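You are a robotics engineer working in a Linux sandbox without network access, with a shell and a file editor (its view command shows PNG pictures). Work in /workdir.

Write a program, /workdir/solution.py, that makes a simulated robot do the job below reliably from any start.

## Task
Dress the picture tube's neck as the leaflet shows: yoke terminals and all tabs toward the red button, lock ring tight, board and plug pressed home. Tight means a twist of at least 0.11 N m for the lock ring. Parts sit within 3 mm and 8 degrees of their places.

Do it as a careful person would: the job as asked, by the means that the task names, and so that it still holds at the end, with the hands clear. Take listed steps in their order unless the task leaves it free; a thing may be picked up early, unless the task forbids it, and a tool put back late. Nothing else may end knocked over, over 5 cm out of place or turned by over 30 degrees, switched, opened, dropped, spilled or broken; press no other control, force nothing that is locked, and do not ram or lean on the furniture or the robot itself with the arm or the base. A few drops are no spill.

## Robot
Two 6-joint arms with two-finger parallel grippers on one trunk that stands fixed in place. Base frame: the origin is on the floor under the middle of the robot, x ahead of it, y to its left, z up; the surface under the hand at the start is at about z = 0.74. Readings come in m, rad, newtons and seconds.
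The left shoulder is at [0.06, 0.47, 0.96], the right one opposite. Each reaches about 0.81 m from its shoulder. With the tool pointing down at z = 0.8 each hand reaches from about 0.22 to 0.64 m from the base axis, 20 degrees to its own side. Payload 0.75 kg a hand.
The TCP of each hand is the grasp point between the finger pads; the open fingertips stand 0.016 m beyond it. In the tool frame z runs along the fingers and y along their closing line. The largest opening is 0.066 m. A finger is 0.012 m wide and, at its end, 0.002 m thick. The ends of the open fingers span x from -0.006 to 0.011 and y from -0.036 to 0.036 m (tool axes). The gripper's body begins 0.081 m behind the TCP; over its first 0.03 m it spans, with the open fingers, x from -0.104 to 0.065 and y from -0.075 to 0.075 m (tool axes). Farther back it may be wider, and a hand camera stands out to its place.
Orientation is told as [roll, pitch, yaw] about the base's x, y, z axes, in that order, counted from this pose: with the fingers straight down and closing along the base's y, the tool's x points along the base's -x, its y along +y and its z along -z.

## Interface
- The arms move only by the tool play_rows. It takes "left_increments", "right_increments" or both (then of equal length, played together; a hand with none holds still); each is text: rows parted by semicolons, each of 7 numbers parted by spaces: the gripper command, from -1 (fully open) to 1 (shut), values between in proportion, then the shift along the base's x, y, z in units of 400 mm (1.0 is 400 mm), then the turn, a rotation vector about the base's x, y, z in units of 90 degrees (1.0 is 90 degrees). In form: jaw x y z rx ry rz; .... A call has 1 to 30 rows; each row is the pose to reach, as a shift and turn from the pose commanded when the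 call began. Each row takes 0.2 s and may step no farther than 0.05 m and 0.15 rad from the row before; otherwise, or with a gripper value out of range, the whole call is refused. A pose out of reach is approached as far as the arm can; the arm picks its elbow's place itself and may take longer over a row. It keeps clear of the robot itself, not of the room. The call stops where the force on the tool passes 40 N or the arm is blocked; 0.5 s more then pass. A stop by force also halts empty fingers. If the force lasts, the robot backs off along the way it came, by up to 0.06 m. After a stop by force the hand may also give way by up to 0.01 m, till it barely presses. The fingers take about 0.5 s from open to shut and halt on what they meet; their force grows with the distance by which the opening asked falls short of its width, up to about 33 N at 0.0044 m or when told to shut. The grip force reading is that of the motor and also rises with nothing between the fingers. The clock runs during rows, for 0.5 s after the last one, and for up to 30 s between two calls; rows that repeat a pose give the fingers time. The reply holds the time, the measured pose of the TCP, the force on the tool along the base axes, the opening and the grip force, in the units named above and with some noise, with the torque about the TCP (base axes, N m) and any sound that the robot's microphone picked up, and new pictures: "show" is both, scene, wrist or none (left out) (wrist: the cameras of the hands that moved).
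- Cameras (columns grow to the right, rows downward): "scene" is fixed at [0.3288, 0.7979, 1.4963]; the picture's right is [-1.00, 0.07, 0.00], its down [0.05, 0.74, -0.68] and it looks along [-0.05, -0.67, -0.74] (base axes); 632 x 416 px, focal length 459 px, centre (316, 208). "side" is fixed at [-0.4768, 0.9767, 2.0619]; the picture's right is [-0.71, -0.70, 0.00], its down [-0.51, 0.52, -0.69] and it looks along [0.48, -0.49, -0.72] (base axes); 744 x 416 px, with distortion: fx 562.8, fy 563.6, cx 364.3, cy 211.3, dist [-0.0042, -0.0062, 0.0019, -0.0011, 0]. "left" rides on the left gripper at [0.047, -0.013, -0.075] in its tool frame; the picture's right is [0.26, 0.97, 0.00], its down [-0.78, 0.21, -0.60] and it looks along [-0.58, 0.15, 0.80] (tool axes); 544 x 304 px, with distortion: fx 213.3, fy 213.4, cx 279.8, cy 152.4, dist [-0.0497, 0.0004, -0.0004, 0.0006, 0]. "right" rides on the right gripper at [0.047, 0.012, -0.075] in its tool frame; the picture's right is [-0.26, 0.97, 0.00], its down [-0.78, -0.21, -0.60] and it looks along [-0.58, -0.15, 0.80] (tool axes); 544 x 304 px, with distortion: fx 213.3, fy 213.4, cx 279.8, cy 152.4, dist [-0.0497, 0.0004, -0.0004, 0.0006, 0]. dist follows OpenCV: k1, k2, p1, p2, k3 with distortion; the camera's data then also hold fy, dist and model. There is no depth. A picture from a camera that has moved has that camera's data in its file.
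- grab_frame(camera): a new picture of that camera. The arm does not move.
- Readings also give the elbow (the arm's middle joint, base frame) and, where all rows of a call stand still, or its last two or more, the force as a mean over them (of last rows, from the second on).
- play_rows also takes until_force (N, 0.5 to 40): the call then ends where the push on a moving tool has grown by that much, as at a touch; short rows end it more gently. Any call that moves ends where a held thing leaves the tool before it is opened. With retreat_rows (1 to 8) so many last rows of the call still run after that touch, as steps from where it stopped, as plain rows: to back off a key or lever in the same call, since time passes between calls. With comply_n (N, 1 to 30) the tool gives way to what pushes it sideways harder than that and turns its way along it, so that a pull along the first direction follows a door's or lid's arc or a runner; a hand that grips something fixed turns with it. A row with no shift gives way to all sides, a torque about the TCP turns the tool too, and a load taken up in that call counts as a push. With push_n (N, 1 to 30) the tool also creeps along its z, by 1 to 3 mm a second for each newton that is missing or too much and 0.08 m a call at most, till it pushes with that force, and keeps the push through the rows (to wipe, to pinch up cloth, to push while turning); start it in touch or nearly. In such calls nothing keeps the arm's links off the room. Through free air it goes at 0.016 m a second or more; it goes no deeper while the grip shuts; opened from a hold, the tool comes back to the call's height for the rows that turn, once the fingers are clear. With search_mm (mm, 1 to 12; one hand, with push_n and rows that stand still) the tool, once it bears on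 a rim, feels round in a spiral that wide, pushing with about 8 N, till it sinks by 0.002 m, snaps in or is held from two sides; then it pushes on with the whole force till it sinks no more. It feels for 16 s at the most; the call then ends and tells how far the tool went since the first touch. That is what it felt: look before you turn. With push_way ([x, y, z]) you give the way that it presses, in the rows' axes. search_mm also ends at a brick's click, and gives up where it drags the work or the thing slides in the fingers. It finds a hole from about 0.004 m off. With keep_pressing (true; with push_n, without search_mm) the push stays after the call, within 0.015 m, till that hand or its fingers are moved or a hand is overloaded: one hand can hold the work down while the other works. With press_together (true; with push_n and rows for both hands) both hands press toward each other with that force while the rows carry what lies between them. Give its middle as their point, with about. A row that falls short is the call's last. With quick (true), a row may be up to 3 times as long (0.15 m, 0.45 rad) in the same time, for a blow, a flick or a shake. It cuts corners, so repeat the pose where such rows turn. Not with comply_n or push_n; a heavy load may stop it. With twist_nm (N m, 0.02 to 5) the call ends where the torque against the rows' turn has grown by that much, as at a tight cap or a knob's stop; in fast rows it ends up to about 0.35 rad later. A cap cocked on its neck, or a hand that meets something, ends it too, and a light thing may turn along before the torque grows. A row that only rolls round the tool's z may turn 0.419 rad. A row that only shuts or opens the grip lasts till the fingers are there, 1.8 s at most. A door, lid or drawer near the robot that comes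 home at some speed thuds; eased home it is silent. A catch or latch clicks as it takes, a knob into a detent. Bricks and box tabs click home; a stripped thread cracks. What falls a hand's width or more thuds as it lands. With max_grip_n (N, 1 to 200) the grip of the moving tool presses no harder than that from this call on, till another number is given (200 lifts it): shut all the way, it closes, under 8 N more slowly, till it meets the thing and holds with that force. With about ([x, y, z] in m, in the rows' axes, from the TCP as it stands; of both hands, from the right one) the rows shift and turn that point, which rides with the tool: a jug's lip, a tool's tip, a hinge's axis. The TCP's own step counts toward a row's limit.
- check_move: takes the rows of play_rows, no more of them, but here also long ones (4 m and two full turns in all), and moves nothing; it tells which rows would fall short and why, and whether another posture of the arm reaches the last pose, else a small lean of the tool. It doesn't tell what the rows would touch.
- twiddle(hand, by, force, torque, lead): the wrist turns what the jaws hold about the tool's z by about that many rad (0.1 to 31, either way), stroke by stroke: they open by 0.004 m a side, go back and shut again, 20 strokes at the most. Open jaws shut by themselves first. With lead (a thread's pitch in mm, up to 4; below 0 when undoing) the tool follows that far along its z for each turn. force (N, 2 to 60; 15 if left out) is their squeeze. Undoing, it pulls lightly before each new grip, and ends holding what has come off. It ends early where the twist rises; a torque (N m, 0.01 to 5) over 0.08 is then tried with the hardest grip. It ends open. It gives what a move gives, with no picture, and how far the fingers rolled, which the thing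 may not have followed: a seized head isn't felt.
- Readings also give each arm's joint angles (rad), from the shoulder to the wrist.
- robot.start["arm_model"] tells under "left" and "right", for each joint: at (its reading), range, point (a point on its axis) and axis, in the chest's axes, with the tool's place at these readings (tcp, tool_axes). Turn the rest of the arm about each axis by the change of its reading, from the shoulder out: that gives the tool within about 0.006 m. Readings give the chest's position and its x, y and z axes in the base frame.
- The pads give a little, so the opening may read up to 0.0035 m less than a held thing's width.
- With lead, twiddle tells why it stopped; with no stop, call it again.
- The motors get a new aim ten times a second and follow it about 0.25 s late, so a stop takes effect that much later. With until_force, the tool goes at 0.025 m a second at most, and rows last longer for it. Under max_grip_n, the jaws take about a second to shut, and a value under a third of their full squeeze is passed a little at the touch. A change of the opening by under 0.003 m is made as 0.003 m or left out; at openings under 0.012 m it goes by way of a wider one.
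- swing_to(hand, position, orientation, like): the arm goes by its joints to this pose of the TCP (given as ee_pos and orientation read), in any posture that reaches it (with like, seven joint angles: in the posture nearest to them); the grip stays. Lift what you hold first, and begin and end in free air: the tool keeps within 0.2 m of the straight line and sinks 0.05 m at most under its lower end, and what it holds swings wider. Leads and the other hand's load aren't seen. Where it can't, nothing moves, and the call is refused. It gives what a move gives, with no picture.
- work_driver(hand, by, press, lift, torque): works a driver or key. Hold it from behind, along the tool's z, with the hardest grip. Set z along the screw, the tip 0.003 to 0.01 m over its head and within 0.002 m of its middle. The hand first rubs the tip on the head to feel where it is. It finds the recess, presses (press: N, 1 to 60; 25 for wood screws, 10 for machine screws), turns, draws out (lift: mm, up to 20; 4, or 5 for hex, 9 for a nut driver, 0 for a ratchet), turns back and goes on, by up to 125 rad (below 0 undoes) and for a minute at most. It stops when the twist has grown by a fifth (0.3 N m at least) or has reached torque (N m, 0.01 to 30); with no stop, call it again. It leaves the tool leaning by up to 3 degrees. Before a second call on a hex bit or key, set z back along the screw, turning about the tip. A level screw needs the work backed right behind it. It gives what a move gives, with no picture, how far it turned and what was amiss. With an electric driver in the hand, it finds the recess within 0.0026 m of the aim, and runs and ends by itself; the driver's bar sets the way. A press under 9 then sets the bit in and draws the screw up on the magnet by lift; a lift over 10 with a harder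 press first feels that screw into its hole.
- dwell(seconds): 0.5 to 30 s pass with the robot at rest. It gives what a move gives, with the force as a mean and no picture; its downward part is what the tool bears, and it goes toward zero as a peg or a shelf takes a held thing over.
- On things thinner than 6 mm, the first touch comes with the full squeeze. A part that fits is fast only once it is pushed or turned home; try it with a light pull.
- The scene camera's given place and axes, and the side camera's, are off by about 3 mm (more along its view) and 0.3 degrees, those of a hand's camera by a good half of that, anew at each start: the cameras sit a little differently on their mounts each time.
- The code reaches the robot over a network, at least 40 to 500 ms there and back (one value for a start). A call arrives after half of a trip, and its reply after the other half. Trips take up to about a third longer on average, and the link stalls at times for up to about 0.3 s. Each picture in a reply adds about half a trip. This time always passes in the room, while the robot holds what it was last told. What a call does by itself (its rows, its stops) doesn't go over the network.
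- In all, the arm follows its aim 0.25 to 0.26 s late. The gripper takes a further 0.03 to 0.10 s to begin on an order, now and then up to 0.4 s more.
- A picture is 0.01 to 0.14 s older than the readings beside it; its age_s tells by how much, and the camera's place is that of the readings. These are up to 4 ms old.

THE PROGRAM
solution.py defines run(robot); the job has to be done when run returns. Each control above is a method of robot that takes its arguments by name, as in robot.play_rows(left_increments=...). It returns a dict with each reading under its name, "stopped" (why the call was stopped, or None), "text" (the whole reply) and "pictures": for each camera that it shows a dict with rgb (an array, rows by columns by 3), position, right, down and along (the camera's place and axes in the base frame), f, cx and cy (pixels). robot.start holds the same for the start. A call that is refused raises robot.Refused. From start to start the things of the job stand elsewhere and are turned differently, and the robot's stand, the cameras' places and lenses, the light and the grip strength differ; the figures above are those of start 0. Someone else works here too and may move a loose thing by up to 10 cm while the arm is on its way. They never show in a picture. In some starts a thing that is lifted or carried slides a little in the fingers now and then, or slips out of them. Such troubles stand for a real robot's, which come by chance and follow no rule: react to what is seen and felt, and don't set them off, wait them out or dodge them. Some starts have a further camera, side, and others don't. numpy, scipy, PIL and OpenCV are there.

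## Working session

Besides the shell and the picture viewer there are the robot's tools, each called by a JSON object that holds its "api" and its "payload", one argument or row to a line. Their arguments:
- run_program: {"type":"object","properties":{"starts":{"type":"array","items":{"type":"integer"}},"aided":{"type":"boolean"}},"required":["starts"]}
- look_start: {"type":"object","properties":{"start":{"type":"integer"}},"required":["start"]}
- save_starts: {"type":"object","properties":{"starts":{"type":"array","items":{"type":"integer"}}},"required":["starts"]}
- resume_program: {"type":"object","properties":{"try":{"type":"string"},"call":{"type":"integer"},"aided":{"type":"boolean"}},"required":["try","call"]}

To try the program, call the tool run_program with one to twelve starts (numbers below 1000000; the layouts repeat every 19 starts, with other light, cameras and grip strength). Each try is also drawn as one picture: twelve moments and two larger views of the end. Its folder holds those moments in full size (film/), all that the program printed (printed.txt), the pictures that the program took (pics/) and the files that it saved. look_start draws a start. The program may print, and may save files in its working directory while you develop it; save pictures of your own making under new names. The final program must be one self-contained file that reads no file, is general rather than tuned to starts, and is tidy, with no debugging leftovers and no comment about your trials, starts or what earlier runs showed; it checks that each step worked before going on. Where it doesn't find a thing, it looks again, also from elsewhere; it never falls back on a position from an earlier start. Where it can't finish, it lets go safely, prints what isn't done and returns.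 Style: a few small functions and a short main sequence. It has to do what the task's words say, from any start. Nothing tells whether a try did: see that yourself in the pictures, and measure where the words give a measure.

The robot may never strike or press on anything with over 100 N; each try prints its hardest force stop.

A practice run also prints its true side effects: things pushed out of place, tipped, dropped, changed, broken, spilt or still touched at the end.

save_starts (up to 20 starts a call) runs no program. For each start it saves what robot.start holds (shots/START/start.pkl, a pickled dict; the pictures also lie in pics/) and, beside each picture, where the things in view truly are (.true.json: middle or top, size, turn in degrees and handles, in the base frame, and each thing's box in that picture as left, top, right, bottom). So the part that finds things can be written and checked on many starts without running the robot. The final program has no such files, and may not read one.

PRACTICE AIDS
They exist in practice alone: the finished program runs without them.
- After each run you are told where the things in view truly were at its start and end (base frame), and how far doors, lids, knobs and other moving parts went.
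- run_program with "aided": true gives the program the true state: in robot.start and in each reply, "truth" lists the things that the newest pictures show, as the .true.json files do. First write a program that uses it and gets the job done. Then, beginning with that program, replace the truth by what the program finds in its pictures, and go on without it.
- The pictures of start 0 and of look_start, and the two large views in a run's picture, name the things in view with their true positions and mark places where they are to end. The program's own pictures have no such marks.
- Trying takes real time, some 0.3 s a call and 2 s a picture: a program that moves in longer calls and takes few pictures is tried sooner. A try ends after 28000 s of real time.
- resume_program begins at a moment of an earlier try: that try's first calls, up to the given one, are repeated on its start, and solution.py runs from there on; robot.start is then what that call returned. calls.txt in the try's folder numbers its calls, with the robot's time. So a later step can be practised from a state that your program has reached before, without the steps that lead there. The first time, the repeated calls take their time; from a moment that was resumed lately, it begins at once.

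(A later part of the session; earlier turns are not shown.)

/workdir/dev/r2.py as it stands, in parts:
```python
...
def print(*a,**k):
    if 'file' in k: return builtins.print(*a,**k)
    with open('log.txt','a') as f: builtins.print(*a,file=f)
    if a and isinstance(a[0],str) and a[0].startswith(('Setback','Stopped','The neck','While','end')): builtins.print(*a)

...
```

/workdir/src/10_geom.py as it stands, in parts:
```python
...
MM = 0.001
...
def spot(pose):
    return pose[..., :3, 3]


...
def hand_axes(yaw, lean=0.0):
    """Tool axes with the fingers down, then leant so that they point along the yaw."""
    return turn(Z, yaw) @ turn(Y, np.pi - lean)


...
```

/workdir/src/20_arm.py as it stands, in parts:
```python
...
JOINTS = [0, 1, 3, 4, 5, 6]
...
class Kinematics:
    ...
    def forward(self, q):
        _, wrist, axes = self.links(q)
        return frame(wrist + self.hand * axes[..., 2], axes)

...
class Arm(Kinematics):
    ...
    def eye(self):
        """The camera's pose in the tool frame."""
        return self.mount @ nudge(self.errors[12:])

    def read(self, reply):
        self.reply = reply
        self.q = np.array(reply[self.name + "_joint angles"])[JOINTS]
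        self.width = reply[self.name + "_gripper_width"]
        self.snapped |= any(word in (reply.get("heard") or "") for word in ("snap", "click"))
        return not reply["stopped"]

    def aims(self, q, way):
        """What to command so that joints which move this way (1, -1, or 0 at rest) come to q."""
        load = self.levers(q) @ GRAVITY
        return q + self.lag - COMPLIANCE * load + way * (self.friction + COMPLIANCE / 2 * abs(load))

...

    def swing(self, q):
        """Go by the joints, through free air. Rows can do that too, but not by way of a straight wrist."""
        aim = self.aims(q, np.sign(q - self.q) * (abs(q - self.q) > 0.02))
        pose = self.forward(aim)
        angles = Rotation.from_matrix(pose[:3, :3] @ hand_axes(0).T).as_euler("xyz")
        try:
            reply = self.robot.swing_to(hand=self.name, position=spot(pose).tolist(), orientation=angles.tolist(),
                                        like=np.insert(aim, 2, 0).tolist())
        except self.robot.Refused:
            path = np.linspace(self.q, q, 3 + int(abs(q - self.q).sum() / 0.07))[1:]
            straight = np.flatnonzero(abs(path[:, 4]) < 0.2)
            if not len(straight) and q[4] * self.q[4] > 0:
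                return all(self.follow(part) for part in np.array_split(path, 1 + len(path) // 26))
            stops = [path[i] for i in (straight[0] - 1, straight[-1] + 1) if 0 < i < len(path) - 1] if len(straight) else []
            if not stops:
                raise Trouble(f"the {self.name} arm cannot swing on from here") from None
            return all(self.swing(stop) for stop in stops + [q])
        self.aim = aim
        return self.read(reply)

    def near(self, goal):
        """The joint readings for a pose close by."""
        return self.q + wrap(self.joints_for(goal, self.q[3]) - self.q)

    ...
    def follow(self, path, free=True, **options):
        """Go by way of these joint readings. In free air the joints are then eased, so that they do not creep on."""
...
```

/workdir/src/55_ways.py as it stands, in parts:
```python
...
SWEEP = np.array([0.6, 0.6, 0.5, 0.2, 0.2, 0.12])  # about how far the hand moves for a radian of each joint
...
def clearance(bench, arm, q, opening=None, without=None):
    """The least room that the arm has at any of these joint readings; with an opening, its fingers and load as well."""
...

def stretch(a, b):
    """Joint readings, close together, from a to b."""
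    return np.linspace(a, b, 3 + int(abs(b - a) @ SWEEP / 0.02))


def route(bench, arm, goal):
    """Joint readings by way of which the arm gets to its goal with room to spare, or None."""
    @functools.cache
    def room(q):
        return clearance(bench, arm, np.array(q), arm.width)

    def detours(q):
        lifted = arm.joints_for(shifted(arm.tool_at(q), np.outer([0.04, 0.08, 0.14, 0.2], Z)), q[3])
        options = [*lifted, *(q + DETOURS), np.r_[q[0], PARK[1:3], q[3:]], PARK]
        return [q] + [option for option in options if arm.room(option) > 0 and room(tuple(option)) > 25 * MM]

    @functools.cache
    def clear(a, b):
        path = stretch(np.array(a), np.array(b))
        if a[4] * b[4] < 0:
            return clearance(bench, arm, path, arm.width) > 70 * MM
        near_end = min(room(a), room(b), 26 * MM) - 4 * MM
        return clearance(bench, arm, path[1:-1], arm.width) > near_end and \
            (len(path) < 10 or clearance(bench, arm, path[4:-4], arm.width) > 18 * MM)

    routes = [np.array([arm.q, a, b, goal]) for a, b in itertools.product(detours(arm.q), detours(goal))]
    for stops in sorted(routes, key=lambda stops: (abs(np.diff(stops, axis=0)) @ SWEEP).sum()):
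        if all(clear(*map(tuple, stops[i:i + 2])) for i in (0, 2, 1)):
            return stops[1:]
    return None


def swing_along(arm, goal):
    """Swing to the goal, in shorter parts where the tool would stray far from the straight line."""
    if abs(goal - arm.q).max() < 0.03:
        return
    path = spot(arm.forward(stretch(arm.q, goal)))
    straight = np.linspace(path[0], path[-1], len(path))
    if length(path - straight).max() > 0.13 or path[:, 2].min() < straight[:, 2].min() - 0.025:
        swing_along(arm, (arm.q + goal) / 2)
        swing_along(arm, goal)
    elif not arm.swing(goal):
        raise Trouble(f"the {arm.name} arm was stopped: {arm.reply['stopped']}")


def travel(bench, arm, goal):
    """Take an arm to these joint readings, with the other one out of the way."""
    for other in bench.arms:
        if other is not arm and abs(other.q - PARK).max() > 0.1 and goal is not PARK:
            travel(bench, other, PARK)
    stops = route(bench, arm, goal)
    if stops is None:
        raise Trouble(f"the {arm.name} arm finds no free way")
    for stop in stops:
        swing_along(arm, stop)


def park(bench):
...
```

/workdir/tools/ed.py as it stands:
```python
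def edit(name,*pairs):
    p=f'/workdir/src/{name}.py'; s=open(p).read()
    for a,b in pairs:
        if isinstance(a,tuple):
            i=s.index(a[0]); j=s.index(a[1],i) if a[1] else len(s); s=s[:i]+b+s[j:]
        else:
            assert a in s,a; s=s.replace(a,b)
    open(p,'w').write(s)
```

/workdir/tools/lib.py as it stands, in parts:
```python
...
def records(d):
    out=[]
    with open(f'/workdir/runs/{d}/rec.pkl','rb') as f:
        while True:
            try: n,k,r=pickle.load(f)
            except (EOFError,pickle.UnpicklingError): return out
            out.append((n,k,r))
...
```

{"api": "resume_program", "payload": {
  "try": "053_start148",
  "call": 463,
  "aided": true
}}

```text
start 148: the program ran to its end; ended at 1493 s after 218 calls; force stops 0; side effects: pt ring7 is still touched; picture: runs/056_start148/film.png
truly, at the start (base frame, m): rubber cushion middle [0.335, 0.26, 0.759], turned -90.0 degrees; deflection yoke middle [0.495, 0.428, 0.791], turned 145.0 degrees; magnet ring middle [0.415, -0.21, 0.758], turned -90.0 degrees; magnet ring middle [0.34, 0.34, 0.758], turned 90.0 degrees; spacer ring middle [0.42, 0.415, 0.757], turned -90.0 degrees; magnet ring middle [0.33, -0.135, 0.758], turned -90.0 degrees; magnet ring middle [0.33, 0.415, 0.758], turned -90.0 degrees; spacer ring middle [0.335, -0.06, 0.757], turned -90.0 degrees; magnet ring middle [0.34, -0.21, 0.758], turned 90.0 degrees; magnet ring middle [0.415, -0.135, 0.758], turned -90.0 degrees; lock ring middle [0.42, -0.06, 0.754], turned -90.0 degrees; neck board middle [0.505, -0.08, 0.76], turned -90.0 degrees; spark gap plug middle [0.498, -0.247, 0.754], turned -120.0 degrees; picture tube middle [0.425, 0.1, 0.841], turned -90.0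 degrees; tube job board middle [0.49, 0.1, 0.752], turned -90.0 degrees; tube leaflet middle [0.651, 0.1, 0.881], turned -90.0 degrees
truly, at the end (base frame, m): rubber cushion middle [0.426, 0.1, 0.821], turned 90.0 degrees; deflection yoke middle [0.423, 0.1, 0.867], turned -89.0 degrees; magnet ring middle [0.421, 0.1, 0.868], turned -89.0 degrees; magnet ring middle [0.421, 0.1, 0.864], turned -89.0 degrees; spacer ring middle [0.426, 0.1, 0.871], turned 91.0 degrees; magnet ring middle [0.421, 0.1, 0.879], turned -89.0 degrees; magnet ring middle [0.421, 0.1, 0.875], turned -89.0 degrees; spacer ring middle [0.426, 0.1, 0.882], turned 110.0 degrees; magnet ring middle [0.42, 0.099, 0.886], turned -89.0 degrees; magnet ring middle [0.485, -0.391, 1.129], turned -113.0 degrees; lock ring middle [0.42, -0.06, 0.754], turned -90.0 degrees; neck board middle [0.505, -0.08, 0.76], turned -90.0 degrees; spark gap plug middle [0.498, -0.247, 0.754], turned -120.0 degrees
0.   0.   0.58 0.  ] (True, np.float64(0.01))
TRIAL 0 0 [ 0.15 -0.41  2.12  0.53  0.26  0.43] [ 0.    0.    0.    0.   -0.61  0.  ] 0.03
REFUSED swing_to it found no way there; nothing moved
TRIAL 1 0 [-0.05 -0.45  2.47  1.31 -0.4  -1.84] [0.   0.   0.   0.52 0.77 0.48] None
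TRIAL 1 1 [-0.05 -0.45  2.47  1.31 -0.4  -1.84] [0.   0.   0.   0.21 0.75 0.26] 0.02
REFUSED swing_to it found no way there; nothing moved
TRIAL 2 0 [ 0.13 -0.35  2.19 -0.78  0.21  1.65] [-0.1   0.1  -0.06  0.   -0.56  0.  ] 0.02
REFUSED swing_to it found no way there; nothing moved
TRIAL 3 0 [ 0.15 -0.44  2.02 -0.92 -0.22 -1.69] [0.   0.   0.   0.   0.43 0.  ] (True, np.float64(0.02))
TRIAL 0 0 [-0.07 -0.34  2.21 -1.05  0.3   0.19] [ 0.   0.   0.   0.  -0.6  0. ] 0.01
REFUSED swing_to it found no way there; nothing moved
TRIAL 1 0 [-0.02 -0.42  2.41 -0.32 -0.3   1.72] [ 0.    0.    0.    0.27  0.55 -0.02] 0.02
TRIAL 2 0 [ 0.22 -0.44  2.2  -0.37  0.38  1.65] [ 0.14  0.07  0.1   0.   -0.7   0.  ] 0.01
REFUSED swing_to it found no way there; nothing moved
TRIAL 3 0 [ 0.26 -0.45  2.48 -0.3  -0.3  -1.28] [0.   0.   0.   0.   0.67 0.  ] (True, np.float64(0.01))
TRIAL 0 0 [ 0.03 -0.36  2.01 -0.42  0.27 -1.05] [ 0.    0.    0.    0.   -0.48  0.  ] 0.02
TRIAL 1 0 [ 0.21 -0.31  2.02 -0.95 -0.28 -1.67] [ 0.    0.    0.   -0.16  0.61  0.07] 0.01
REFUSED swing_to it found no way there; nothing moved
TRIAL 2 0 [ 0.26 -0.33  2.44  1.21  0.31  0.02] [-0.12  0.01  0.11  0.   -0.52  0.  ] 0.01
REFUSED swing_to it found no way there; nothing moved
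REFUSED swing_to it found no way there; nothing moved
REFUSED swing_to it found no way there; nothing moved
TRIAL 3 0 [ 0.07 -0.51  2.01  0.72 -0.24 -1.2 ] [0.   0.   0.   0.   0.49 0.  ] (True, np.float64(0.02))
TRIAL 0 0 [ 0.15 -0.34  2.02  0.27  0.3  -0.21] [ 0.    0.    0.    0.   -0.62  0.  ] 0.02
TRIAL 1 0 [ 0.23 -0.47  2.19 -1.13 -0.31  1.17] [ 0.    0.    0.   -0.03  0.71 -0.24] 0.01
TRIAL 2 0 [ 0.12 -0.43  1.95  0.07  0.35  1.58] [-0.04 -0.07 -0.12  0.   -0.75  0.  ] 0.02
TRIAL 3 0 [ 0.07 -0.34  2.04  0.98 -0.34 -1.2 ] [0.   0.   0.   0.   0.67 0.  ] (True, np.float64(0.01))
TRIAL 0 0 [ 0.23 -0.32  1.98  0.89  0.35 -1.01] [ 0.    0.    0.    0.   -0.61  0.  ] 0.02
TRIAL 1 0 [ 0.29 -0.44  2.07  0.61 -0.23 -0.06] [0.   0.   0.   0.05 0.5  0.12] 0.02
TRIAL 2 0 [ 0.15 -0.42  2.43  0.94  0.38 -0.22] [-0.02 -0.07  0.05  0.   -0.73  0.  ] 0.01
TRIAL 3 0 [ 0.28 -0.34  2.05 -0.77 -0.36  0.83] [0.   0.   0.   0.   0.73 0.  ] (True, np.float64(0.02))
end 0.0437
```

```bash
cd /workdir; d=$(ls -d runs/056*); cat $d/printed.txt | grep -v REFUSED | awk '/TRIAL/{n[$2]++; if($NF=="None") r[$2]++} END{for(k in n) print k,n[k],r[k]}'; cat $d/printed.txt | grep -v REFUSED | grep -e None -e pre -e STOP -e "^T " -e "TRIAL 3"| cut -c1-200 | head -60
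```

```text
0 20 
1 30 11
2 21 1
3 20 
T start [ 0.83  0.33  1.9   1.31 -0.18 -1.02] 0.03
T back 0.02
TRIAL 2 0 [-0.05 -0.43  2.03 -0.67 -0.36 -0.88] [0.14 0.14 0.07 0.   0.66 0.  ] None
TRIAL 3 0 [ 0.11 -0.48  2.26  0.77  0.31  1.67] [ 0.    0.    0.    0.   -0.52  0.  ] (True, np.float64(0.02))
TRIAL 3 0 [ 0.19 -0.34  2.07 -0.8   0.32  1.21] [ 0.    0.    0.    0.   -0.71  0.  ] (True, np.float64(0.01))
TRIAL 3 0 [-0.06 -0.38  2.12  0.63  0.33 -0.26] [ 0.   0.   0.   0.  -0.7  0. ] (True, np.float64(0.01))
TRIAL 3 0 [ 0.03 -0.44  2.23  1.32  0.35  1.17] [ 0.   0.   0.   0.  -0.7  0. ] (True, np.float64(0.02))
TRIAL 3 0 [ 0.16 -0.37  2.21 -0.55  0.28  1.78] [ 0.    0.    0.    0.   -0.52  0.  ] (True, np.float64(0.02))
TRIAL 1 0 [-0.1  -0.41  2.48 -0.62  0.35 -0.21] [ 0.    0.    0.    0.49 -0.59 -0.58] None
TRIAL 1 1 [-0.1  -0.41  2.48 -0.62  0.35 -0.21] [ 0.    0.    0.    0.6  -0.61 -0.29] None
TRIAL 3 0 [ 0.06 -0.34  2.24  1.01  0.34  0.42] [ 0.   0.   0.   0.  -0.6  0. ] (True, np.float64(0.02))
TRIAL 3 0 [ 0.29 -0.34  2.3   0.97  0.38 -1.91] [ 0.    0.    0.    0.   -0.61  0.  ] (True, np.float64(0.01))
TRIAL 3 0 [ 0.29 -0.35  2.1  -1.03  0.27 -0.63] [ 0.    0.    0.    0.   -0.65  0.  ] (True, np.float64(0.02))
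TRIAL 1 0 [-0.07 -0.38  2.25 -1.31  0.36  1.16] [ 0.    0.    0.    0.2  -0.74  0.23] None
TRIAL 1 1 [-0.07 -0.38  2.25 -1.31  0.36  1.16] [ 0.    0.    0.   -0.57 -0.59 -0.52] None
TRIAL 3 0 [ 0.29 -0.42  2.4  -1.24  0.27  0.25] [ 0.    0.    0.    0.   -0.59  0.  ] (True, np.float64(0.01))
TRIAL 1 0 [-0.01 -0.49  2.48 -1.39  0.27 -1.76] [ 0.    0.    0.   -0.54 -0.6  -0.52] None
TRIAL 3 0 [-0.03 -0.46  2.2   0.06  0.29  0.18] [ 0.    0.    0.    0.   -0.53  0.  ] (True, np.float64(0.01))
TRIAL 1 0 [ 0.04 -0.38  2.18 -1.3   0.36 -1.8 ] [ 0.    0.    0.    0.38 -0.73  0.51] None
TRIAL 1 1 [ 0.04 -0.38  2.18 -1.3   0.36 -1.8 ] [ 0.    0.    0.   -0.41 -0.7  -0.07] None
TRIAL 3 0 [ 0.28 -0.34  2.49 -0.85  0.29 -0.45] [ 0.    0.    0.    0.   -0.61  0.  ] (True, np.float64(0.02))
TRIAL 3 0 [-0.07 -0.47  2.49  0.64  0.37 -1.81] [ 0.   0.   0.   0.  -0.7  0. ] (True, np.float64(0.02))
TRIAL 3 0 [ 0.27 -0.33  2.01 -0.93  0.38 -1.38] [ 0.    0.    0.    0.   -0.73  0.  ] (True, np.float64(0.01))
TRIAL 3 0 [ 0.26 -0.42  2.03 -1.34  0.25  1.11] [ 0.    0.    0.    0.   -0.45  0.  ] (True, np.float64(0.02))
TRIAL 1 0 [ 0.21 -0.32  2.42 -1.02  0.35  0.7 ] [ 0.    0.    0.   -0.57 -0.64 -0.4 ] None
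TRIAL 1 1 [ 0.21 -0.32  2.42 -1.02  0.35  0.7 ] [ 0.    0.    0.   -0.5  -0.7  -0.22] None
TRIAL 1 2 [ 0.21 -0.32  2.42 -1.02  0.35  0.7 ] [ 0.    0.    0.    0.3  -0.61 -0.17] None
TRIAL 3 0 [ 0.09 -0.42  2.41 -1.01 -0.29  0.14] [0.   0.   0.   0.   0.58 0.  ] (True, np.float64(0.01))
TRIAL 1 0 [-0.05 -0.45  2.47  1.31 -0.4  -1.84] [0.   0.   0.   0.52 0.77 0.48] None
TRIAL 3 0 [ 0.15 -0.44  2.02 -0.92 -0.22 -1.69] [0.   0.   0.   0.   0.43 0.  ] (True, np.float64(0.02))
TRIAL 3 0 [ 0.26 -0.45  2.48 -0.3  -0.3  -1.28] [0.   0.   0.   0.   0.67 0.  ] (True, np.float64(0.01))
TRIAL 3 0 [ 0.07 -0.51  2.01  0.72 -0.24 -1.2 ] [0.   0.   0.   0.   0.49 0.  ] (True, np.float64(0.02))
TRIAL 3 0 [ 0.07 -0.34  2.04  0.98 -0.34 -1.2 ] [0.   0.   0.   0.   0.67 0.  ] (True, np.float64(0.01))
TRIAL 3 0 [ 0.28 -0.34  2.05 -0.77 -0.36  0.83] [0.   0.   0.   0.   0.73 0.  ] (True, np.float64(0.02))
```

```bash
cd /workdir; python3 - <<'E'
exec(open('/workdir/tools/ed.py').read())
edit('20_arm',(('    def swing(self, q):','    def near(self'),'''    def swing(self, q):
        """Go by the joints, through free air. Where that is refused, as with a load and much roll, go row by row."""
        aim = self.aims(q, np.sign(q - self.q) * (abs(q - self.q) > 0.02))
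        pose = self.forward(aim)
        angles = Rotation.from_matrix(pose[:3, :3] @ hand_axes(0).T).as_euler("xyz")
        try:
            reply = self.robot.swing_to(hand=self.name, position=spot(pose).tolist(), orientation=angles.tolist(),
                                        like=np.insert(aim, 2, 0).tolist())
        except self.robot.Refused:
            path = np.linspace(self.q, q, 3 + int(abs(q - self.q).sum() / 0.07))[1:]
            return all(self.follow(part) for part in np.array_split(path, 1 + len(path) // 26))
        self.aim = aim
        return self.read(reply)

'''))
edit('55_ways',(('def stretch(a, b):','def route('),'''def legs(a, b):
    """The way from a to b in pairs of joint readings. A wrist passes its straight position while no other joint moves."""
    if a[4] * b[4] > 0:
        return [(a, b)]
    straight, bend = a + (b - a) * a[4] / (a[4] - b[4]), 0.22 * np.sign(b[4]) * np.eye(6)[4]
    return list(itertools.pairwise([a, straight - bend, straight + bend, b]))


def stretch(a, b):
    """Joint readings, close together, on the way from a to b."""
    return np.concatenate([np.linspace(a, b, 3 + int(abs(b - a) @ SWEEP / 0.02)) for a, b in legs(a, b)])


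'''),('''        if a[4] * b[4] < 0:
            return clearance(bench, arm, path, arm.width) > 70 * MM
''',''),('''    path = spot(arm.forward(stretch(arm.q, goal)))
''','''    path = spot(arm.forward(np.linspace(arm.q, goal, 20)))
'''),('''    for stop in stops:
        swing_along(arm, stop)
''','''    for stop in stops:
        for _, end in legs(arm.q, stop):
            swing_along(arm, end)
'''))
E
for s in 137 140; do echo == $s; sed -n '/checkpoint.*board/,$p' runs/053_start$s/log.txt | grep -v REFUSED | cut -c1-200 | head -75; done
```

```text
== 137
== checkpoint 608 board cpu 137
   pads [np.float64(-0.52), np.float64(1.59)]
   examined board [437.27   3.39 749.04] slant 0 [np.float64(0.75), np.float64(0.79), np.float64(0.81)]
board left cost 0.02 lean 15 True [ 0.91  0.94  1.08 -0.06  0.85  0.05] cpu 160 1070.2
   mark [ 0.02 -0.08 -0.01 -0.38  0.04  0.05] True 0.78
   mark [-0.01 -0.16 -0.83 -0.06  0.21  0.07] True 0.74
   width 0.0448 0.046 24.5 [ 0.26 -0.52 -0.86  0.06  0.22 -0.15]
   grip [0.69 0.2  0.67 0.68 0.69] 5 0.68 [-0.66  0.29 -1.1   0.54 -0.38 -0.43] 0.0448
   grip [0.68 0.27 0.47 0.69 0.7 ] 5 0.69 [ 0.83 -0.24 -1.15  0.35 -0.14  0.06] 0.0448
   miss [ 1.35 -2.8   1.44 -0.63 -0.43 -0.2 ] shift [ 0.96 -1.74 -0.02]
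   grip [0.74] 1 0.74 [ 0.43 -0.26 -0.88  0.39  0.14  0.15] 0.0448
   miss [ 0.44  0.06  0.09  0.12  0.1  -0.05] shift [ 0.9  -1.5   0.07]
   miss [ 0.54 -1.44  0.11  0.06  0.01 -0.08] shift [ 0.71 -1.29  0.15]
   miss [-0.38  0.36  0.08 -0.15 -0.11 -0.12] shift [ 0.95 -1.44 -0.19]
   entered [ 1.27 -1.4  -4.33 -0.34 -0.32  0.05] share 0.68 tipped 0.2 [-7.8, 6.6, -3.3]
   down [ 0.36 -0.07  1.4  -0.28 -0.27 -0.06] -2.6 [-2.9, 2.0, 3.1]
   press 8 [-3.4, 3.0, 12.3] [ 0.13 -0.17 -2.6 ] False
   press 12 [-5.0, 4.7, 13.8] [ 0.38  0.13 -2.41] False
   press 16 [-5.1, 5.0, 15.4] [ 0.43  0.09 -2.53] False
   press 20 [-0.3, 0.8, 18.5] [ 0.43  0.09 -2.53] False
  [654] text: heard: snap
   press 24 [-4.7, 3.5, 17.4] [-0.13  0.65 -3.95] True
== checkpoint 660 plug cpu 165
   direct inf ferry 0.7023809523809523 48 169.058899153
plug right cost 0.70 lean 60 False [ 0.97  0.55  1.98 -1.04  0.45  1.68] cpu 169 121.3
   mark [ 0.25 -0.01 -0.23  0.17 -0.34  0.04] True 0.96
   mark [ 0.04 -0.03 -0.2   0.28 -0.02  0.06] True 0.98
   width 0.0188 0.02 25.4 [-1.1   1.46 -0.33 -0.27 -0.19  0.01]
   grip [0.93] 1 0.93 [-0.41  0.27  0.16 -0.04 -0.05  0.2 ] 0.0188
   examined plug [362.11  -1.27 753.01] slant 87 [np.float64(0.94), np.float64(0.71), np.float64(0.91)]
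plug left cost 0.24 lean 53 False [ 1.22  0.83  1.43 -0.84  0.77  1.76] cpu 190 1167.4
   mark [ 0.3  -0.04  0.01  0.09  0.42 -1.41] True 0.97
   mark [-0.82 -0.13  0.24 -0.04  2.73 -3.2 ] True 0.95
   width 0.0192 0.02 24.6 [-1.17 -0.48 -0.44 -0.03 -0.16 -0.23]
   grip [0.95] 1 0.95 [-0.95 -0.    0.27 -0.03  0.12  0.13] 0.0188
   grip [0.59 0.   0.   1.  ] 4 1.0 [-1.39  0.    2.93  0.   -0.3  -0.02] 0.0188
   miss [-0.8   1.33 -0.76 -0.01  0.32  0.41] shift [0.35 0.27 0.48]
   grip [0.68 0.   0.   1.  ] 4 1.0 [-1.55  0.    2.76 -0.   -0.31 -0.  ] 0.0188
   miss [0.48 2.17 0.44 0.35 0.05 0.21] shift [ 0.27 -0.03  0.81]
   grip [0.61 0.   0.   1.  ] 4 1.0 [-1.42  0.    2.99 -0.01 -0.28  0.01] 0.0188
   miss [-0.69  0.15 -0.95 -0.4   0.56  0.19] shift [ 0.37 -0.11  0.99]
   miss [ 0.29  1.89 -1.34  0.11  0.14  0.27] shift [ 0.29 -0.35  1.05]
   miss [ 0.47 -0.02  0.98 -0.25 -0.16  0.07] shift [ 0.07 -0.4  -0.03]
  [726] STOP play_rows stopped in row 3 (left hand): it sank and bears again, or is held from two sides; the commanded pose is now the measured one
  [726] text: the left tool went since the first touch: [0.0102, 0.0025, -0.0097]
   entered [ 12.64  -0.51 -10.72  -0.72  -1.69  -0.16] share 0.83 tipped 0.0 [0.0, 0.0, -0.3]
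   grip [1.] 1 1.0 [ 0.07  0.   -1.03  0.1  -0.2  -0.31] 0.0188
   examined plug [362.71  -1.36 753.79] slant 90 [np.float64(0.93), np.float64(0.77), np.float64(0.86)]
Setback: the plug does not go on.
   examined plug [362.67  -1.34 753.51] slant 92 [np.float64(0.9), np.float64(0.9), np.float64(0.96)]
plug left cost 0.36 lean 53 False [ 1.25  0.85  1.43 -0.95  0.81  1.84] cpu 234 1377.6
   mark [ 0.29 -0.11  0.08 -0.16  0.37 -1.31] True 0.93
   mark [-0.21 -0.19  0.25 -0.35 -1.67 -1.35] True 0.93
   width 0.0188 0.02 24.9 [ 0.44 -1.05 -0.92  0.35 -0.17  0.13]
   grip [0.95] 1 0.95 [-0.96 -0.    0.11 -0.02  0.1   0.08] 0.0188
   grip [0.68 0.   0.   1.  ] 4 1.0 [-1.39 -0.    2.74 -0.01 -0.34  0.05] 0.0188
   miss [-0.49 -0.45  0.02 -0.13  0.26  0.06] shift [ 0.61 -0.34  0.66]
   miss [-0.07  1.36 -0.77  0.24 -0.09  0.1 ] shift [ 0.21 -0.46  1.02]
   miss [ 0.46 -0.32  1.1  -0.17 -0.04  0.1 ] shift [-0.07  0.03  0.06]
  [793] STOP play_rows stopped in row 3 (left hand): it sank and bears again, or is held from two sides; the commanded pose is now the measured one
  [793] text: the left tool went since the first touch: [0.0079, 0.0007, -0.0077]
   entered [10.87 -1.66 -8.88 -0.57 -2.16  0.03] share 0.0 tipped 0.0 [-0.1, -1.7, -2.8]
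   grip [1.] 1 1.0 [ 0.05 -0.   -0.43  0.07 -0.09 -0.2 ] 0.0188
   examined plug [362.66  -0.07 753.82] slant 91 [np.float64(0.91), np.float64(0.8), np.float64(0.87)]
Setback: the plug does not go on.
   examined plug [363.19   0.24 754.46] slant 91 [np.float64(0.91), np.float64(0.92), np.float64(0.76)]
plug left cost 0.58 lean 68 False [ 1.16  0.86  1.27 -0.52  0.9   1.39] cpu 273 1520.6
   mark [-0.23  0.04  0.05  0.47  0.33 -0.01] False 0.91
   mark [-0.48 -0.07  0.1   0.45  1.14  0.36] False 0.96
   width 0.0188 0.02 25.2 [ 0.5  -0.21 -0.25  0.03  0.16 -0.3 ]
   grip [0.92] 1 0.92 [-1.25  0.   -0.39  0.12  0.16 -0.51] 0.0188
   grip [0.71] 1 0.71 [ 0.15 -0.   -0.54  0.05  0.01 -0.23] 0.0188
   miss [ 1.3   0.71 -0.55  0.38 -0.16  0.13] shift [ 0.21 -0.24 -0.5 ]
   miss [ 0.22  0.04  1.17 -0.15  0.08 -0.09] shift [ 0.2   0.05 -0.48]
  [849] STOP play_rows stopped in row 3 (left hand): it sank and bears again, or is held from two sides; the commanded pose is now the measured one
== 140
== checkpoint 726 board cpu 161
   pads [np.float64(1.58), np.float64(-0.5)]
   examined board [428.11  10.86 748.97] slant 0 [np.float64(0.75), np.float64(0.79), np.float64(0.84)]
board left cost 0.00 lean 8 True [0.89 0.99 0.94 0.04 1.08 0.11] cpu 186 1296.2
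   mark [ 0.07  0.03 -0.06 -0.04 -0.28  0.08] True 0.78
   mark [-0.01  0.11 -0.84  0.16 -0.21  0.06] True 0.85
   width 0.045 0.046 27.6 [ 1.11  0.04 -0.8  -0.12  0.31  0.03]
   grip [0.77] 1 0.77 [ 0.39 -0.02 -0.98  0.56 -0.69  0.22] 0.045
   grip [0.78] 1 0.78 [ 0.64 -0.07 -1.05 -0.19  0.86  0.26] 0.045
   miss [ 0.65 -0.31  0.25 -0.92 -0.07 -0.09] shift [0.07 0.89 0.02]
   miss [-0.09  0.56 -0.59  0.02 -0.11  0.25] shift [ 0.01  1.   -0.14]
   entered [ 0.18  0.99 -6.63  0.81  0.17  0.03] share 0.78 tipped 0.8 [-1.2, 0.6, -4.8]
   down [ 0.2   0.12  1.96  0.26  0.33 -0.09] -3.6 [-1.2, 1.0, -3.6]
   press 8 [2.9, -2.3, 9.2] [ 0.09 -0.03 -2.61] False
   press 12 [-1.1, -0.1, 9.5] [ 0.07 -0.02 -3.05] False
   press 16 [1.1, -1.9, 12.2] [ 0.27  0.37 -2.98] False
   press 20 [0.1, -1.3, 14.9] [ 0.27  0.37 -2.98] False
   press 24 [-0.7, -0.2, 17.8] [ 0.52  0.64 -3.02] False
  [770] text: heard: snap
   press 28 [-0.7, 0.8, 17.9] [ 0.68  0.49 -4.5 ] True
== checkpoint 776 plug cpu 190
   direct inf ferry 0.9403515813758327 48 199.263043278
plug right cost 0.94 lean 90 True [ 0.61  0.93  1.07  0.03  1.11 -0.88] cpu 199 888.4
   mark [ 0.25 -0.03 -0.   -0.27  0.36 -0.05] True 0.88
   mark [ 0.01 -0.04  0.01 -0.44  0.01  0.03] True 0.76
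   width 0.019 0.02 28.1 [ 0.33 -1.   -1.82 -0.06  0.07  0.2 ]
   grip [0.6  0.16 0.   0.8 ] 4 0.8 [-2.16 -0.17  3.95  0.01  0.01 -0.22] 0.019
   examined plug [364.37  -5.27 753.57] slant 89 [np.float64(0.93), np.float64(0.85), np.float64(0.96)]
plug left cost 0.24 lean 53 False [ 1.22  0.86  1.36 -0.77  0.86  1.79] cpu 220 1397.3
   mark [-0.07 -0.14 -0.03 -0.4   0.38 -0.47] True 0.96
   mark [-0.34 -0.18  0.02 -0.71  0.8  -0.05] True 0.96
   width 0.019 0.02 28.0 [-0.07  0.3  -0.16  0.01 -0.24 -0.1 ]
   grip [0.92] 1 0.92 [ 0.32  0.3   0.18 -0.04  0.03  0.27] 0.019
   grip [0.84] 1 0.84 [ 0.13  0.   -0.38  0.01 -0.08 -0.03] 0.019
   miss [-0.44 -1.05  1.2  -0.03  0.05 -0.03] shift [-0.07 -0.11  0.03]
   miss [ 0.26 -0.79 -0.32  0.06  0.1  -0.04] shift [-0.11 -0.27  0.01]
  [847] STOP play_rows stopped in row 3 (left hand): it sank and bears again, or is held from two sides; the commanded pose is now the measured one
  [847] text: the left tool went since the first touch: [-0.0026, 0.002, -0.0018]
   entered [-0.26 -0.42 -2.22 -0.96 -2.02 -0.65] share 0.59 tipped 0.2 [-2.7, 1.7, 1.3]
   grip [0.81] 1 0.81 [ 0.29  0.   -0.48  0.02 -0.1  -0.02] 0.019
   miss [ 0.25  0.81 -0.03 -0.2   0.13  0.23] shift [-0.21 -0.32  0.09]
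  [858] STOP play_rows stopped in row 3 (left hand): it sank and bears again, or is held from two sides; the commanded pose is now the measured one
  [858] text: the left tool went since the first touch: [0.0128, 0.0027, -0.0097]
   entered [ 14.24  -1.01 -10.14  -1.26  -1.46  -0.23] share 0.96 tipped 0.2 [0.8, 0.1, 1.3]
   grip [0.83] 1 0.83 [ 0.25 -0.1  -0.35 -0.06 -0.18  0.3 ] 0.019
   examined plug [362.25  -7.43 753.98] slant 89 [np.float64(0.92), np.float64(0.86), np.float64(0.97)]
Setback: the plug does not go on.
   examined plug [362.25  -7.72 754.27] slant 90 [np.float64(0.92), np.float64(0.72), np.float64(0.86)]
plug left cost 0.48 lean 53 False [ 1.21  0.81  1.48 -0.9   0.72  1.97] cpu 262 1618.4
   mark [-0.03  0.04  0.01  0.24  0.3  -1.76] True 0.96
   mark [ 0.19 -0.05  0.02  0.01 -0.41 -6.62] True 0.95
   width 0.019 0.02 28.2 [ 0.21 -0.66  0.33  0.23  0.06 -0.  ]
   grip [1.] 1 1.0 [-1.1   0.   -0.01  0.06  0.08 -0.32] 0.019
   grip [0.68 0.   0.   1.  ] 4 1.0 [-1.24  0.    2.76 -0.01 -0.33 -0.01] 0.019
   miss [ 0.44 -0.03  0.45 -0.32  0.61  0.29] shift [ 0.23 -0.13  0.1 ]
   miss [ 0.56 -0.48  0.12 -0.11 -0.27 -0.13] shift [-0.09 -0.41  0.09]
  [912] STOP play_rows stopped in row 3 (left hand): it sank and bears again, or is held from two sides; the commanded pose is now the measured one
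  [912] text: the left tool went since the first touch: [0.0125, 0.0044, -0.01]
   entered [ 14.4    2.44 -10.48  -0.77  -1.73  -0.72] share 0.96 tipped 0.2 [-1.0, 3.8, -0.8]
   grip [0.87] 1 0.87 [ 0.08  0.   -0.41 -0.06 -0.08  0.22] 0.019
   examined plug [362.76  -6.69 753.46] slant 89 [np.float64(0.9), np.float64(0.93), np.float64(0.97)]
Setback: the plug does not go on.
   examined plug [362.82  -6.8  753.58] slant 88 [np.float64(0.94), np.float64(0.78), np.float64(1.0)]
plug left cost 0.42 lean 60 False [ 1.17  0.86  1.3  -0.55  0.87  1.59] cpu 301 1751.0
   mark [ 0.28  0.15 -0.    0.21  0.22 -0.53] False 1.0
   mark [ 0.16  0.12  0.02  0.54  0.16 -0.99] False 0.99
   width 0.019 0.02 28.5 [-1.43  0.6  -0.26  0.02 -0.12  0.1 ]
   grip [0.93] 1 0.93 [-0.69  0.   -0.62  0.03 -0.04 -0.13] 0.019
   grip [0.78] 1 0.78 [ 0.34 -0.   -0.63  0.04 -0.09 -0.19] 0.019
   miss [ 0.43  0.58 -0.15  0.18 -0.25 -0.04] shift [-0.19  0.01 -0.16]
   miss [-0.42  0.55  0.89 -0.07  0.16 -0.15] shift [-0.21 -0.04 -0.27]
  [962] text: the left tool went since the first touch: [-0.0056, 0.0011, -0.0038]
   entered [ 3.42  0.16 -3.15  0.87  1.86  0.14] share 0.56 tipped 0.5 [-2.7, 0.8, 2.7]
   grip [0.83] 1 0.83 [ 1.23  0.09  1.76 -0.08  0.2   0.52] 0.019
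   miss [-0.24 -0.14  0.85  0.06  0.02 -0.1 ] shift [-0.24 -0.09 -0.13]
```

```bash
cd /workdir/tools; cat > pf.py <<'E'
"""true plug offsets round each feel_in"""
from lib import *
def TT(r):
    T=r.get('truth') or []; return T['things'] if isinstance(T,dict) else T
for d in sys.argv[1:]:
    R=records(d); 
    def near(i,step):
        for j in range(i,i+6*step,step):
            if 0<=j<len(R) and isinstance(R[j][2],dict):
                T=TT(R[j][2]); p=[t for t in T if 'plug' in t['name']]; b=[t for t in T if 'neck board' in t['name']]
                if p and b and R[j][0]=='grab_frame': return ((np.array(p[0]['centre'])-b[0]['centre'])*1e3).round(1),p[0]['yaw']-b[0]['yaw'],p[0]['tilt']
    for i,(n,k,r) in enumerate(R):
        if 'search_mm' in k and isinstance(r,dict):
            h='left' if 'left_increments' in k else 'right'; l=[x for x in r['text'].split('\n') if 'went since' in x]
            ax=Rotation.from_euler('xyz',r[h+'_orientation']).as_matrix()@hand_axes(0)
            print(d,i,h[0],np.array(r[h+'_joint angles'])[JOINTS],'z',ax[:,2],'| before',near(i,-1),'| went',l and l[0].split(':')[-1],'| after',near(i,1),r.get('heard'))
E
python3 pf.py $(cd ../runs; ls -d 049* 050* 051* 052* 053*) 2>&1 | cut -c1-260 | sed 's/array//g'
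```

```text
049_start100 167 r [ 1.29  0.55  1.46 -1.22  1.13 -1.25] z [ 0.89  0.01 -0.46] | before (([-1.,  0., 26.]), -1.0, 1) | went  [-0.0005, -0.0029, -0.0015] | after (([ 0., -1., 24.]), 0.0, 2) None
049_start100 186 r [ 1.3   0.57  1.42 -1.2   1.16 -1.27] z [ 0.88 -0.01 -0.47] | before (([-2.,  0., 28.]), -1.0, 2) | went  [-0.0001, -0.0008, -0.0049] | after (([-1.,  0., 20.]), -1.0, 4) None
049_start100 210 r [ 1.3   0.57  1.42 -1.2   1.17 -1.27] z [ 0.88 -0.02 -0.47] | before (([ 0., -2., 27.]), -1.0, 3) | went  [-0.0002, -0.0004, -0.004] | after (([-1.,  0., 21.]), -1.0, 4) None
049_start100 235 r [ 1.29  0.54  1.48 -1.24  1.11 -1.24] z [ 0.89  0.03 -0.46] | before (([ 1.,  1., 27.]), -1.0, 2) | went  [-0.002, -0.0021, -0.0038] | after (([-1.,  0., 20.]), 1.0, 4) None
049_start105 167 r [ 1.33  0.58  1.47 -1.35  1.19  2.06] z [ 0.93  0.02 -0.36] | before (([-1.,  0., 26.]), 180.0, 2) | went  [-0.001, -0.0016, -0.0035] | after (([ 0.,  0., 20.]), 181.0, 2) None
050_start107 774 r [ 1.27  0.59  1.96  1.28 -1.51 -0.55] z [ 0.99 -0.02  0.11] | before (([ 1.,  0., 27.]), 180.0, 2) | went  [-0.0002, -0.0011, -0.0059] | after (([ 0., -1., 17.]), 180.0, 3) snap
051_start103 773 r [ 1.33  0.59  1.39 -1.2   1.13  1.82] z [ 0.88  0.06 -0.47] | before (([-1.,  0., 27.]), 179.0, 0) | went  [-0.0011, -0.0016, -0.0077] | after (([ 0.,  0., 16.]), 178.0, 1) snap
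051_start106 739 r [ 1.42  0.7   1.2  -1.18  1.29 -1.37] z [ 0.9   0.01 -0.44] | before (([ 1.,  0., 27.]), 180.0, 0) | went  [-0.0001, -0.0004, -0.0064] | after (([ 0.,  0., 16.]), 181.0, 2) snap
052_start111 746 r [ 1.29  0.57  1.45 -1.17  1.15 -1.25] z [ 0.87 -0.03 -0.5 ] | before (([ 1., -1., 25.]), 179.0, 3) | went  [-0.0003, -0.0011, -0.0078] | after (([ 0.,  0., 16.]), 180.0, 1) snap
052_start112 869 l [ 1.03  0.22  1.92 -1.26  0.85 -1.31] z [ 0.84 -0.   -0.55] | before (([ 0.,  0., 26.]), 180.0, 1) | went  [-0.0002, 0.0016, -0.0076] | after (([ 0.,  0., 16.]), 180.0, 2) snap
052_start113 796 r [ 1.35  0.74  1.53  1.45 -1.45  2.35] z [ 1.   -0.05  0.01] | before (([ 0.,  0., 28.]), 180.0, 0) | went  [-0.0004, -0.0015, -0.0082] | after (([ 0.,  0., 17.]), 180.0, 4) snap
052_start116 672 r [ 1.41  0.94  0.83 -1.27  1.29 -1.44] z [ 0.94  0.05 -0.33] | before (([ 3.,  0., 24.]), 180.0, 0) | went  [-0.0099, 0.0019, -0.009] | after (([-2.,  3., 25.]), 179.0, 46) None
052_start116 687 r [ 1.4   0.99  0.78 -1.24  1.3  -1.45] z [ 0.93  0.03 -0.36] | before (([ 6.,  0., 30.]), 177.0, 43) | went  [-0.0029, 0.0024, -0.011] | after (([ 2.,  4., 19.]), 177.0, 91) None
052_start116 716 r [ 1.4   0.95  0.85 -1.25  1.3  -1.43] z [ 0.93  0.03 -0.36] | before (([-1., -1., 35.]), 177.0, 97) | went  [-0.0006, -0.0023, -0.0005] | after (([-2., -3., 19.]), 177.0, 99) None
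052_start116 745 r [ 1.4   0.95  0.86 -1.25  1.29 -1.45] z [ 0.93  0.04 -0.36] | before (([-1.,  0., 35.]), 177.0, 97) | went  [-0.0007, -0.0009, -0.0009] | after (([-2., -1., 19.]), 178.0, 100) None
052_start116 774 r [ 1.4   0.96  0.83 -1.24  1.3  -1.46] z [ 0.93  0.04 -0.37] | before (([-1.,  1., 36.]), 178.0, 98) | went  [-0.0005, -0.0008, -0.0006] | after (([-2.,  0., 19.]), 178.0, 100) None
052_start116 799 r [ 1.4   0.96  0.83 -1.24  1.3  -1.46] z [ 0.93  0.03 -0.36] | before (([-1., -1., 35.]), 178.0, 98) | went  [-0.0006, -0.0011, -0.0007] | after (([-2., -1., 19.]), 178.0, 101) None
052_start116 824 r [ 1.4   0.97  0.82 -1.24  1.3  -1.46] z [ 0.93  0.03 -0.37] | before (([-1.,  0., 35.]), 178.0, 98) | went  [-0.0005, -0.0008, -0.0007] | after (([-2., -2., 22.]), 178.0, 101) None
052_start127 756 r [ 1.28  0.54  1.47 -1.14  1.1   1.81] z [ 0.85  0.01 -0.53] | before (([ 1.,  0., 27.]), 180.0, 0) | went  [-0.0026, -0.0023, -0.0077] | after (([ 0.,  0., 17.]), 180.0, 1) snap
053_start133 826 l [ 1.04  0.2   1.96 -1.25  0.82 -1.31] z [ 0.82 -0.03 -0.57] | before (([ 0.,  1., 27.]), 180.0, 1) | went  [-0.0026, 0.0032, -0.0077] | after (([ 0.,  0., 17.]), 179.0, 3) snap
053_start136 707 r [ 1.29  0.54  1.44 -1.11  1.13  1.9 ] z [ 0.85 -0.   -0.53] | before (([ 0.,  0., 27.]), 180.0, 1) | went  [-0.0013, -0.0018, -0.0039] | after (([ 0.,  0., 21.]), 180.0, 2) None
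053_start137 726 l [ 1.08  0.04  2.19 -1.32  0.82 -1.2 ] z [ 0.82 -0.04 -0.57] | before (([ 2., -1., 27.]), 180.0, 1) | went  [0.0102, 0.0025, -0.0097] | after (([13., -1., 15.]), 180.0, 1) None
053_start137 793 l [ 1.09  0.04  2.18 -1.29  0.84 -1.22] z [ 0.82 -0.03 -0.57] | before (([ 1., -1., 27.]), 180.0, 0) | went  [0.0079, 0.0007, -0.0077] | after (([12., -2., 17.]), 180.0, 1) None
053_start137 849 l [ 1.2   0.12  2.31 -1.65  1.04 -0.81] z [ 0.94 -0.05 -0.34] | before (([ 0.,  0., 28.]), 181.0, 1) | went  [-0.0027, 0.0027, -0.0077] | after (([-1.,  0., 17.]), 180.0, 5) snap
053_start140 847 l [ 1.14  0.12  2.04 -1.13  0.91 -1.21] z [ 0.78  0.   -0.62] | before (([ 1., -1., 27.]), 179.0, 1) | went  [-0.0026, 0.002, -0.0018] | after (([ 0., -1., 23.]), 179.0, 1) None
053_start140 858 l [ 1.1   0.15  2.03 -1.15  0.87 -1.21] z [ 0.78  0.   -0.62] | before (([ 1.,  1., 27.]), 180.0, 1) | went  [0.0128, 0.0027, -0.0097] | after (([14.,  0., 15.]), 179.0, 1) None
053_start140 912 l [ 1.1   0.14  2.04 -1.18  0.87 -1.2 ] z [ 0.79  0.   -0.61] | before (([ 1., -2., 27.]), 179.0, 1) | went  [0.0125, 0.0044, -0.01] | after (([14.,  2., 15.]), 178.0, 0) None
053_start140 962 l [ 1.2   0.16  2.09 -1.31  1.   -1.  ] z [ 0.86  0.03 -0.51] | before (([ 1., -1., 28.]), 180.0, 2) | went  [-0.0056, 0.0011, -0.0038] | after (([-2., -1., 23.]), 179.0, 12) None
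053_start140 971 l [ 1.2   0.15  2.12 -1.33  1.   -0.96] z [ 0.87  0.02 -0.5 ] | before (([ 1.,  0., 28.]), 179.0, 10) | went  [-0.0071, 0.0021, -0.0033] | after (([-4.,  1., 23.]), 179.0, 20) None
053_start140 1032 l [ 1.2   0.28  2.15  1.51 -1.17  2.46] z [ 0.96  0.05 -0.27] | before (([ 0., -1., 27.]), 180.0, 2) | went  [0.0108, 0.0049, -0.0077] | after (([12.,  2., 17.]), 179.0, 1) None
053_start140 1090 l [ 1.11  0.16  2.02 -1.17  0.89 -1.21] z [ 0.79  0.   -0.61] | before (([ 0., -1., 26.]), 179.0, 1) | went  [0.0093, -0.001, -0.0076] | after (([12., -5., 17.]), 179.0, 2) None
053_start140 1151 l [ 1.24  0.36  2.15  1.45 -1.32  2.57] z [ 0.99  0.08 -0.13] | before (([ 0., -1., 28.]), 180.0, 0) | went  [0.0, 0.0011, -0.0074] | after (([ 0.,  0., 17.]), 180.0, 1) snap
```

```bash
cd /workdir; grep -h -e TRIAL -e wiggled -e "  own" -e builtin -e " seen" runs/049_start*/log.txt runs/049_start*/printed.txt 2>/dev/null | sed 's/array//g' | cut -c1-150 | head -70; sed -n '/checkpoint.*plug/,$p' runs/053_start140/log.txt | grep -e " grip \[" | cut -c1-120 | tail -22
```

```text
TRIAL own 0 0 153 (([ 0.,  0., 27.]), -90.0, 1)
      wiggled (([ 0.,  1., 23.]), -90.0, 1)
      own 1 (([ 0.,  1., 23.]), -90.0, 1) [-0.3, 1.0, 8.7] False
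      own 2 (([ 0.,  1., 23.]), -90.0, 1) [-2.3, -6.4, 7.3] False
      own 3 (([ 0.,  1., 23.]), -90.0, 1) [-2.3, -2.8, 8.3] False
      seen [-0.37 -1.96 -1.    0.34  0.89  0.35] 0.85 tipped 0.6 (([ 0.,  1., 23.]), -90.0, 1)
TRIAL builtin 0 0 166 (([-1.,  0., 26.]), -90.0, 1)
      builtin (([ 0., -1., 24.]), -89.0, 2) [-0.7, -5.2, -0.6] False stopped in row 3 (right hand): it sank and bears again, or is held from two sides
      seen [ 0.04  1.28 -1.33 -1.92  2.01  1.28] 0.92 tipped 0.2 (([ 0., -1., 24.]), -89.0, 2)
TRIAL own 1.5 0 173 (([-2.,  0., 27.]), -90.0, 1)
      wiggled (([ 0.,  0., 25.]), -90.0, 2)
      own 1 (([ 0.,  0., 23.]), -90.0, 3) [-1.9, -6.8, 6.1] False
      own 2 (([ 0.,  0., 23.]), -90.0, 3) [-1.2, -1.4, 6.6] False
      own 3 (([ 0.,  0., 23.]), -90.0, 3) [-0.7, 1.7, 8.6] False
      seen [ 0.28  0.05 -1.86  0.15  0.65  0.08] 0.86 tipped 0.5 (([ 0.,  0., 23.]), -90.0, 3)
TRIAL builtin 1.5 0 185 (([-2.,  0., 28.]), -90.0, 2)
      builtin (([-1.,  0., 20.]), -90.0, 4) [-0.7, 3.9, 2.1] False stopped in row 3 (right hand): it sank and bears again, or is held from two sides; 
      seen [ 0.39  0.52 -5.18 -1.5   1.47  0.03] 0.85 tipped 0.1 (([-1.,  0., 20.]), -90.0, 4)
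TRIAL own 0 1.5 194 (([ 0., -2., 27.]), -90.0, 3)
      wiggled (([ 0., -1., 24.]), -90.0, 3)
      own 1 (([ 0.,  0., 23.]), -90.0, 4) [-2.7, -5.4, 8.2] False
      own 2 (([ 0.,  0., 22.]), -90.0, 4) [-2.9, -5.3, 6.5] False
      own 3 (([ 0.,  1., 22.]), -89.0, 4) [0.1, -0.6, 6.3] False
      seen [ 0.37  0.08 -2.5   0.51  0.92  0.64] 0.42 tipped 0.3 (([-1.,  1., 23.]), -89.0, 4)
TRIAL builtin 0 1.5 209 (([ 0., -2., 27.]), -90.0, 3)
      builtin (([-1.,  0., 21.]), -90.0, 4) [-1.1, 0.4, 1.7] False stopped in row 3 (right hand): it sank and bears again, or is held from two sides; 
      seen [ 0.27  0.15 -4.7  -1.47  1.5  -0.31] 0.54 tipped 0.2 (([-1.,  0., 21.]), -90.0, 4)
TRIAL own -1.5 0 218 (([ 1.,  0., 27.]), -91.0, 2)
      wiggled (([ 4.,  0., 24.]), -90.0, 3)
      own 1 (([ 3.,  0., 24.]), -90.0, 3) [0.2, 1.2, 9.6] False
      own 2 (([ 3.,  0., 24.]), -90.0, 4) [-1.5, -0.6, 8.3] False
      own 3 (([ 4.,  1., 24.]), -90.0, 4) [-1.6, -5.3, 9.0] False
      seen [-3.57  0.98 -1.04  0.14  1.08  0.19] 0.76 tipped 0.3 (([ 4.,  0., 24.]), -90.0, 4)
TRIAL builtin -1.5 0 234 (([ 1.,  1., 27.]), -90.0, 2)
      builtin (([-1.,  0., 20.]), -88.0, 4) [7.0, 12.1, 8.1] False None
      seen [ 0.16  0.57 -4.9  -1.7   1.88  2.68] 0.69 tipped 0.2 (([-1.,  0., 20.]), -88.0, 4)
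TRIAL own 0 0 155 (([-1., -1., 26.]), 90.0, 2)
      wiggled (([ 0.,  0., 23.]), 90.0, 1)
      own 1 (([ 0.,  0., 22.]), 90.0, 1) [-1.1, -3.7, 6.2] False
      own 2 (([ 0.,  0., 21.]), 90.0, 1) [0.3, 0.2, 6.7] False
      own 3 (([ 0.,  0., 20.]), 91.0, 1) [1.1, 1.6, 6.1] False
      seen [ 0.74  0.65 -4.49 -0.91 -0.99  0.79] 0.68 tipped 0.2 (([ 0.,  0., 20.]), 91.0, 1)
TRIAL builtin 0 0 166 (([-1.,  0., 26.]), 90.0, 2)
      builtin (([ 0.,  0., 20.]), 91.0, 2) [7.4, 0.3, 6.3] False None
      seen [ 0.52 -0.15 -4.44  1.21 -2.93  0.16] 0.75 tipped 0.7 (([ 0.,  0., 20.]), 91.0, 2)
Stopped: the plug is not seen in the fingers.
   grip [0.6  0.16 0.   0.8 ] 4 0.8 [-2.16 -0.17  3.95  0.01  0.01 -0.22] 0.019
   grip [0.92] 1 0.92 [ 0.32  0.3   0.18 -0.04  0.03  0.27] 0.019
   grip [0.84] 1 0.84 [ 0.13  0.   -0.38  0.01 -0.08 -0.03] 0.019
   grip [0.81] 1 0.81 [ 0.29  0.   -0.48  0.02 -0.1  -0.02] 0.019
   grip [0.83] 1 0.83 [ 0.25 -0.1  -0.35 -0.06 -0.18  0.3 ] 0.019
   grip [1.] 1 1.0 [-1.1   0.   -0.01  0.06  0.08 -0.32] 0.019
   grip [0.68 0.   0.   1.  ] 4 1.0 [-1.24  0.    2.76 -0.01 -0.33 -0.01] 0.019
   grip [0.87] 1 0.87 [ 0.08  0.   -0.41 -0.06 -0.08  0.22] 0.019
   grip [0.93] 1 0.93 [-0.69  0.   -0.62  0.03 -0.04 -0.13] 0.019
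   grip [0.78] 1 0.78 [ 0.34 -0.   -0.63  0.04 -0.09 -0.19] 0.019
   grip [0.83] 1 0.83 [ 1.23  0.09  1.76 -0.08  0.2   0.52] 0.019
   grip [0.75] 1 0.75 [-0.45 -0.08  2.85  0.05  0.28 -0.15] 0.019
   grip [0.78] 1 0.78 [ 0.46 -0.11  0.36  0.05  0.07  0.1 ] 0.019
   grip [0.81] 1 0.81 [ 0.   -0.08  0.01  0.12  0.19 -0.24] 0.019
   grip [0.84] 1 0.84 [0.07 0.08 0.42 0.03 0.05 0.69] 0.019
   grip [0.96] 1 0.96 [-0.92  0.   -0.13  0.01  0.05  0.01] 0.019
   grip [0.62 0.   0.   1.  ] 4 1.0 [-1.17  0.    2.54 -0.04 -0.38  0.17] 0.019
   grip [0.96] 1 0.96 [ 0.1   0.   -0.53 -0.03 -0.11  0.12] 0.019
   grip [0.81] 1 0.81 [-0.04 -0.14 -0.01  0.07  0.28 -0.11] 0.019
   grip [0.81] 1 0.81 [-0.19  0.1   0.12 -0.02 -0.12  0.22] 0.019
```

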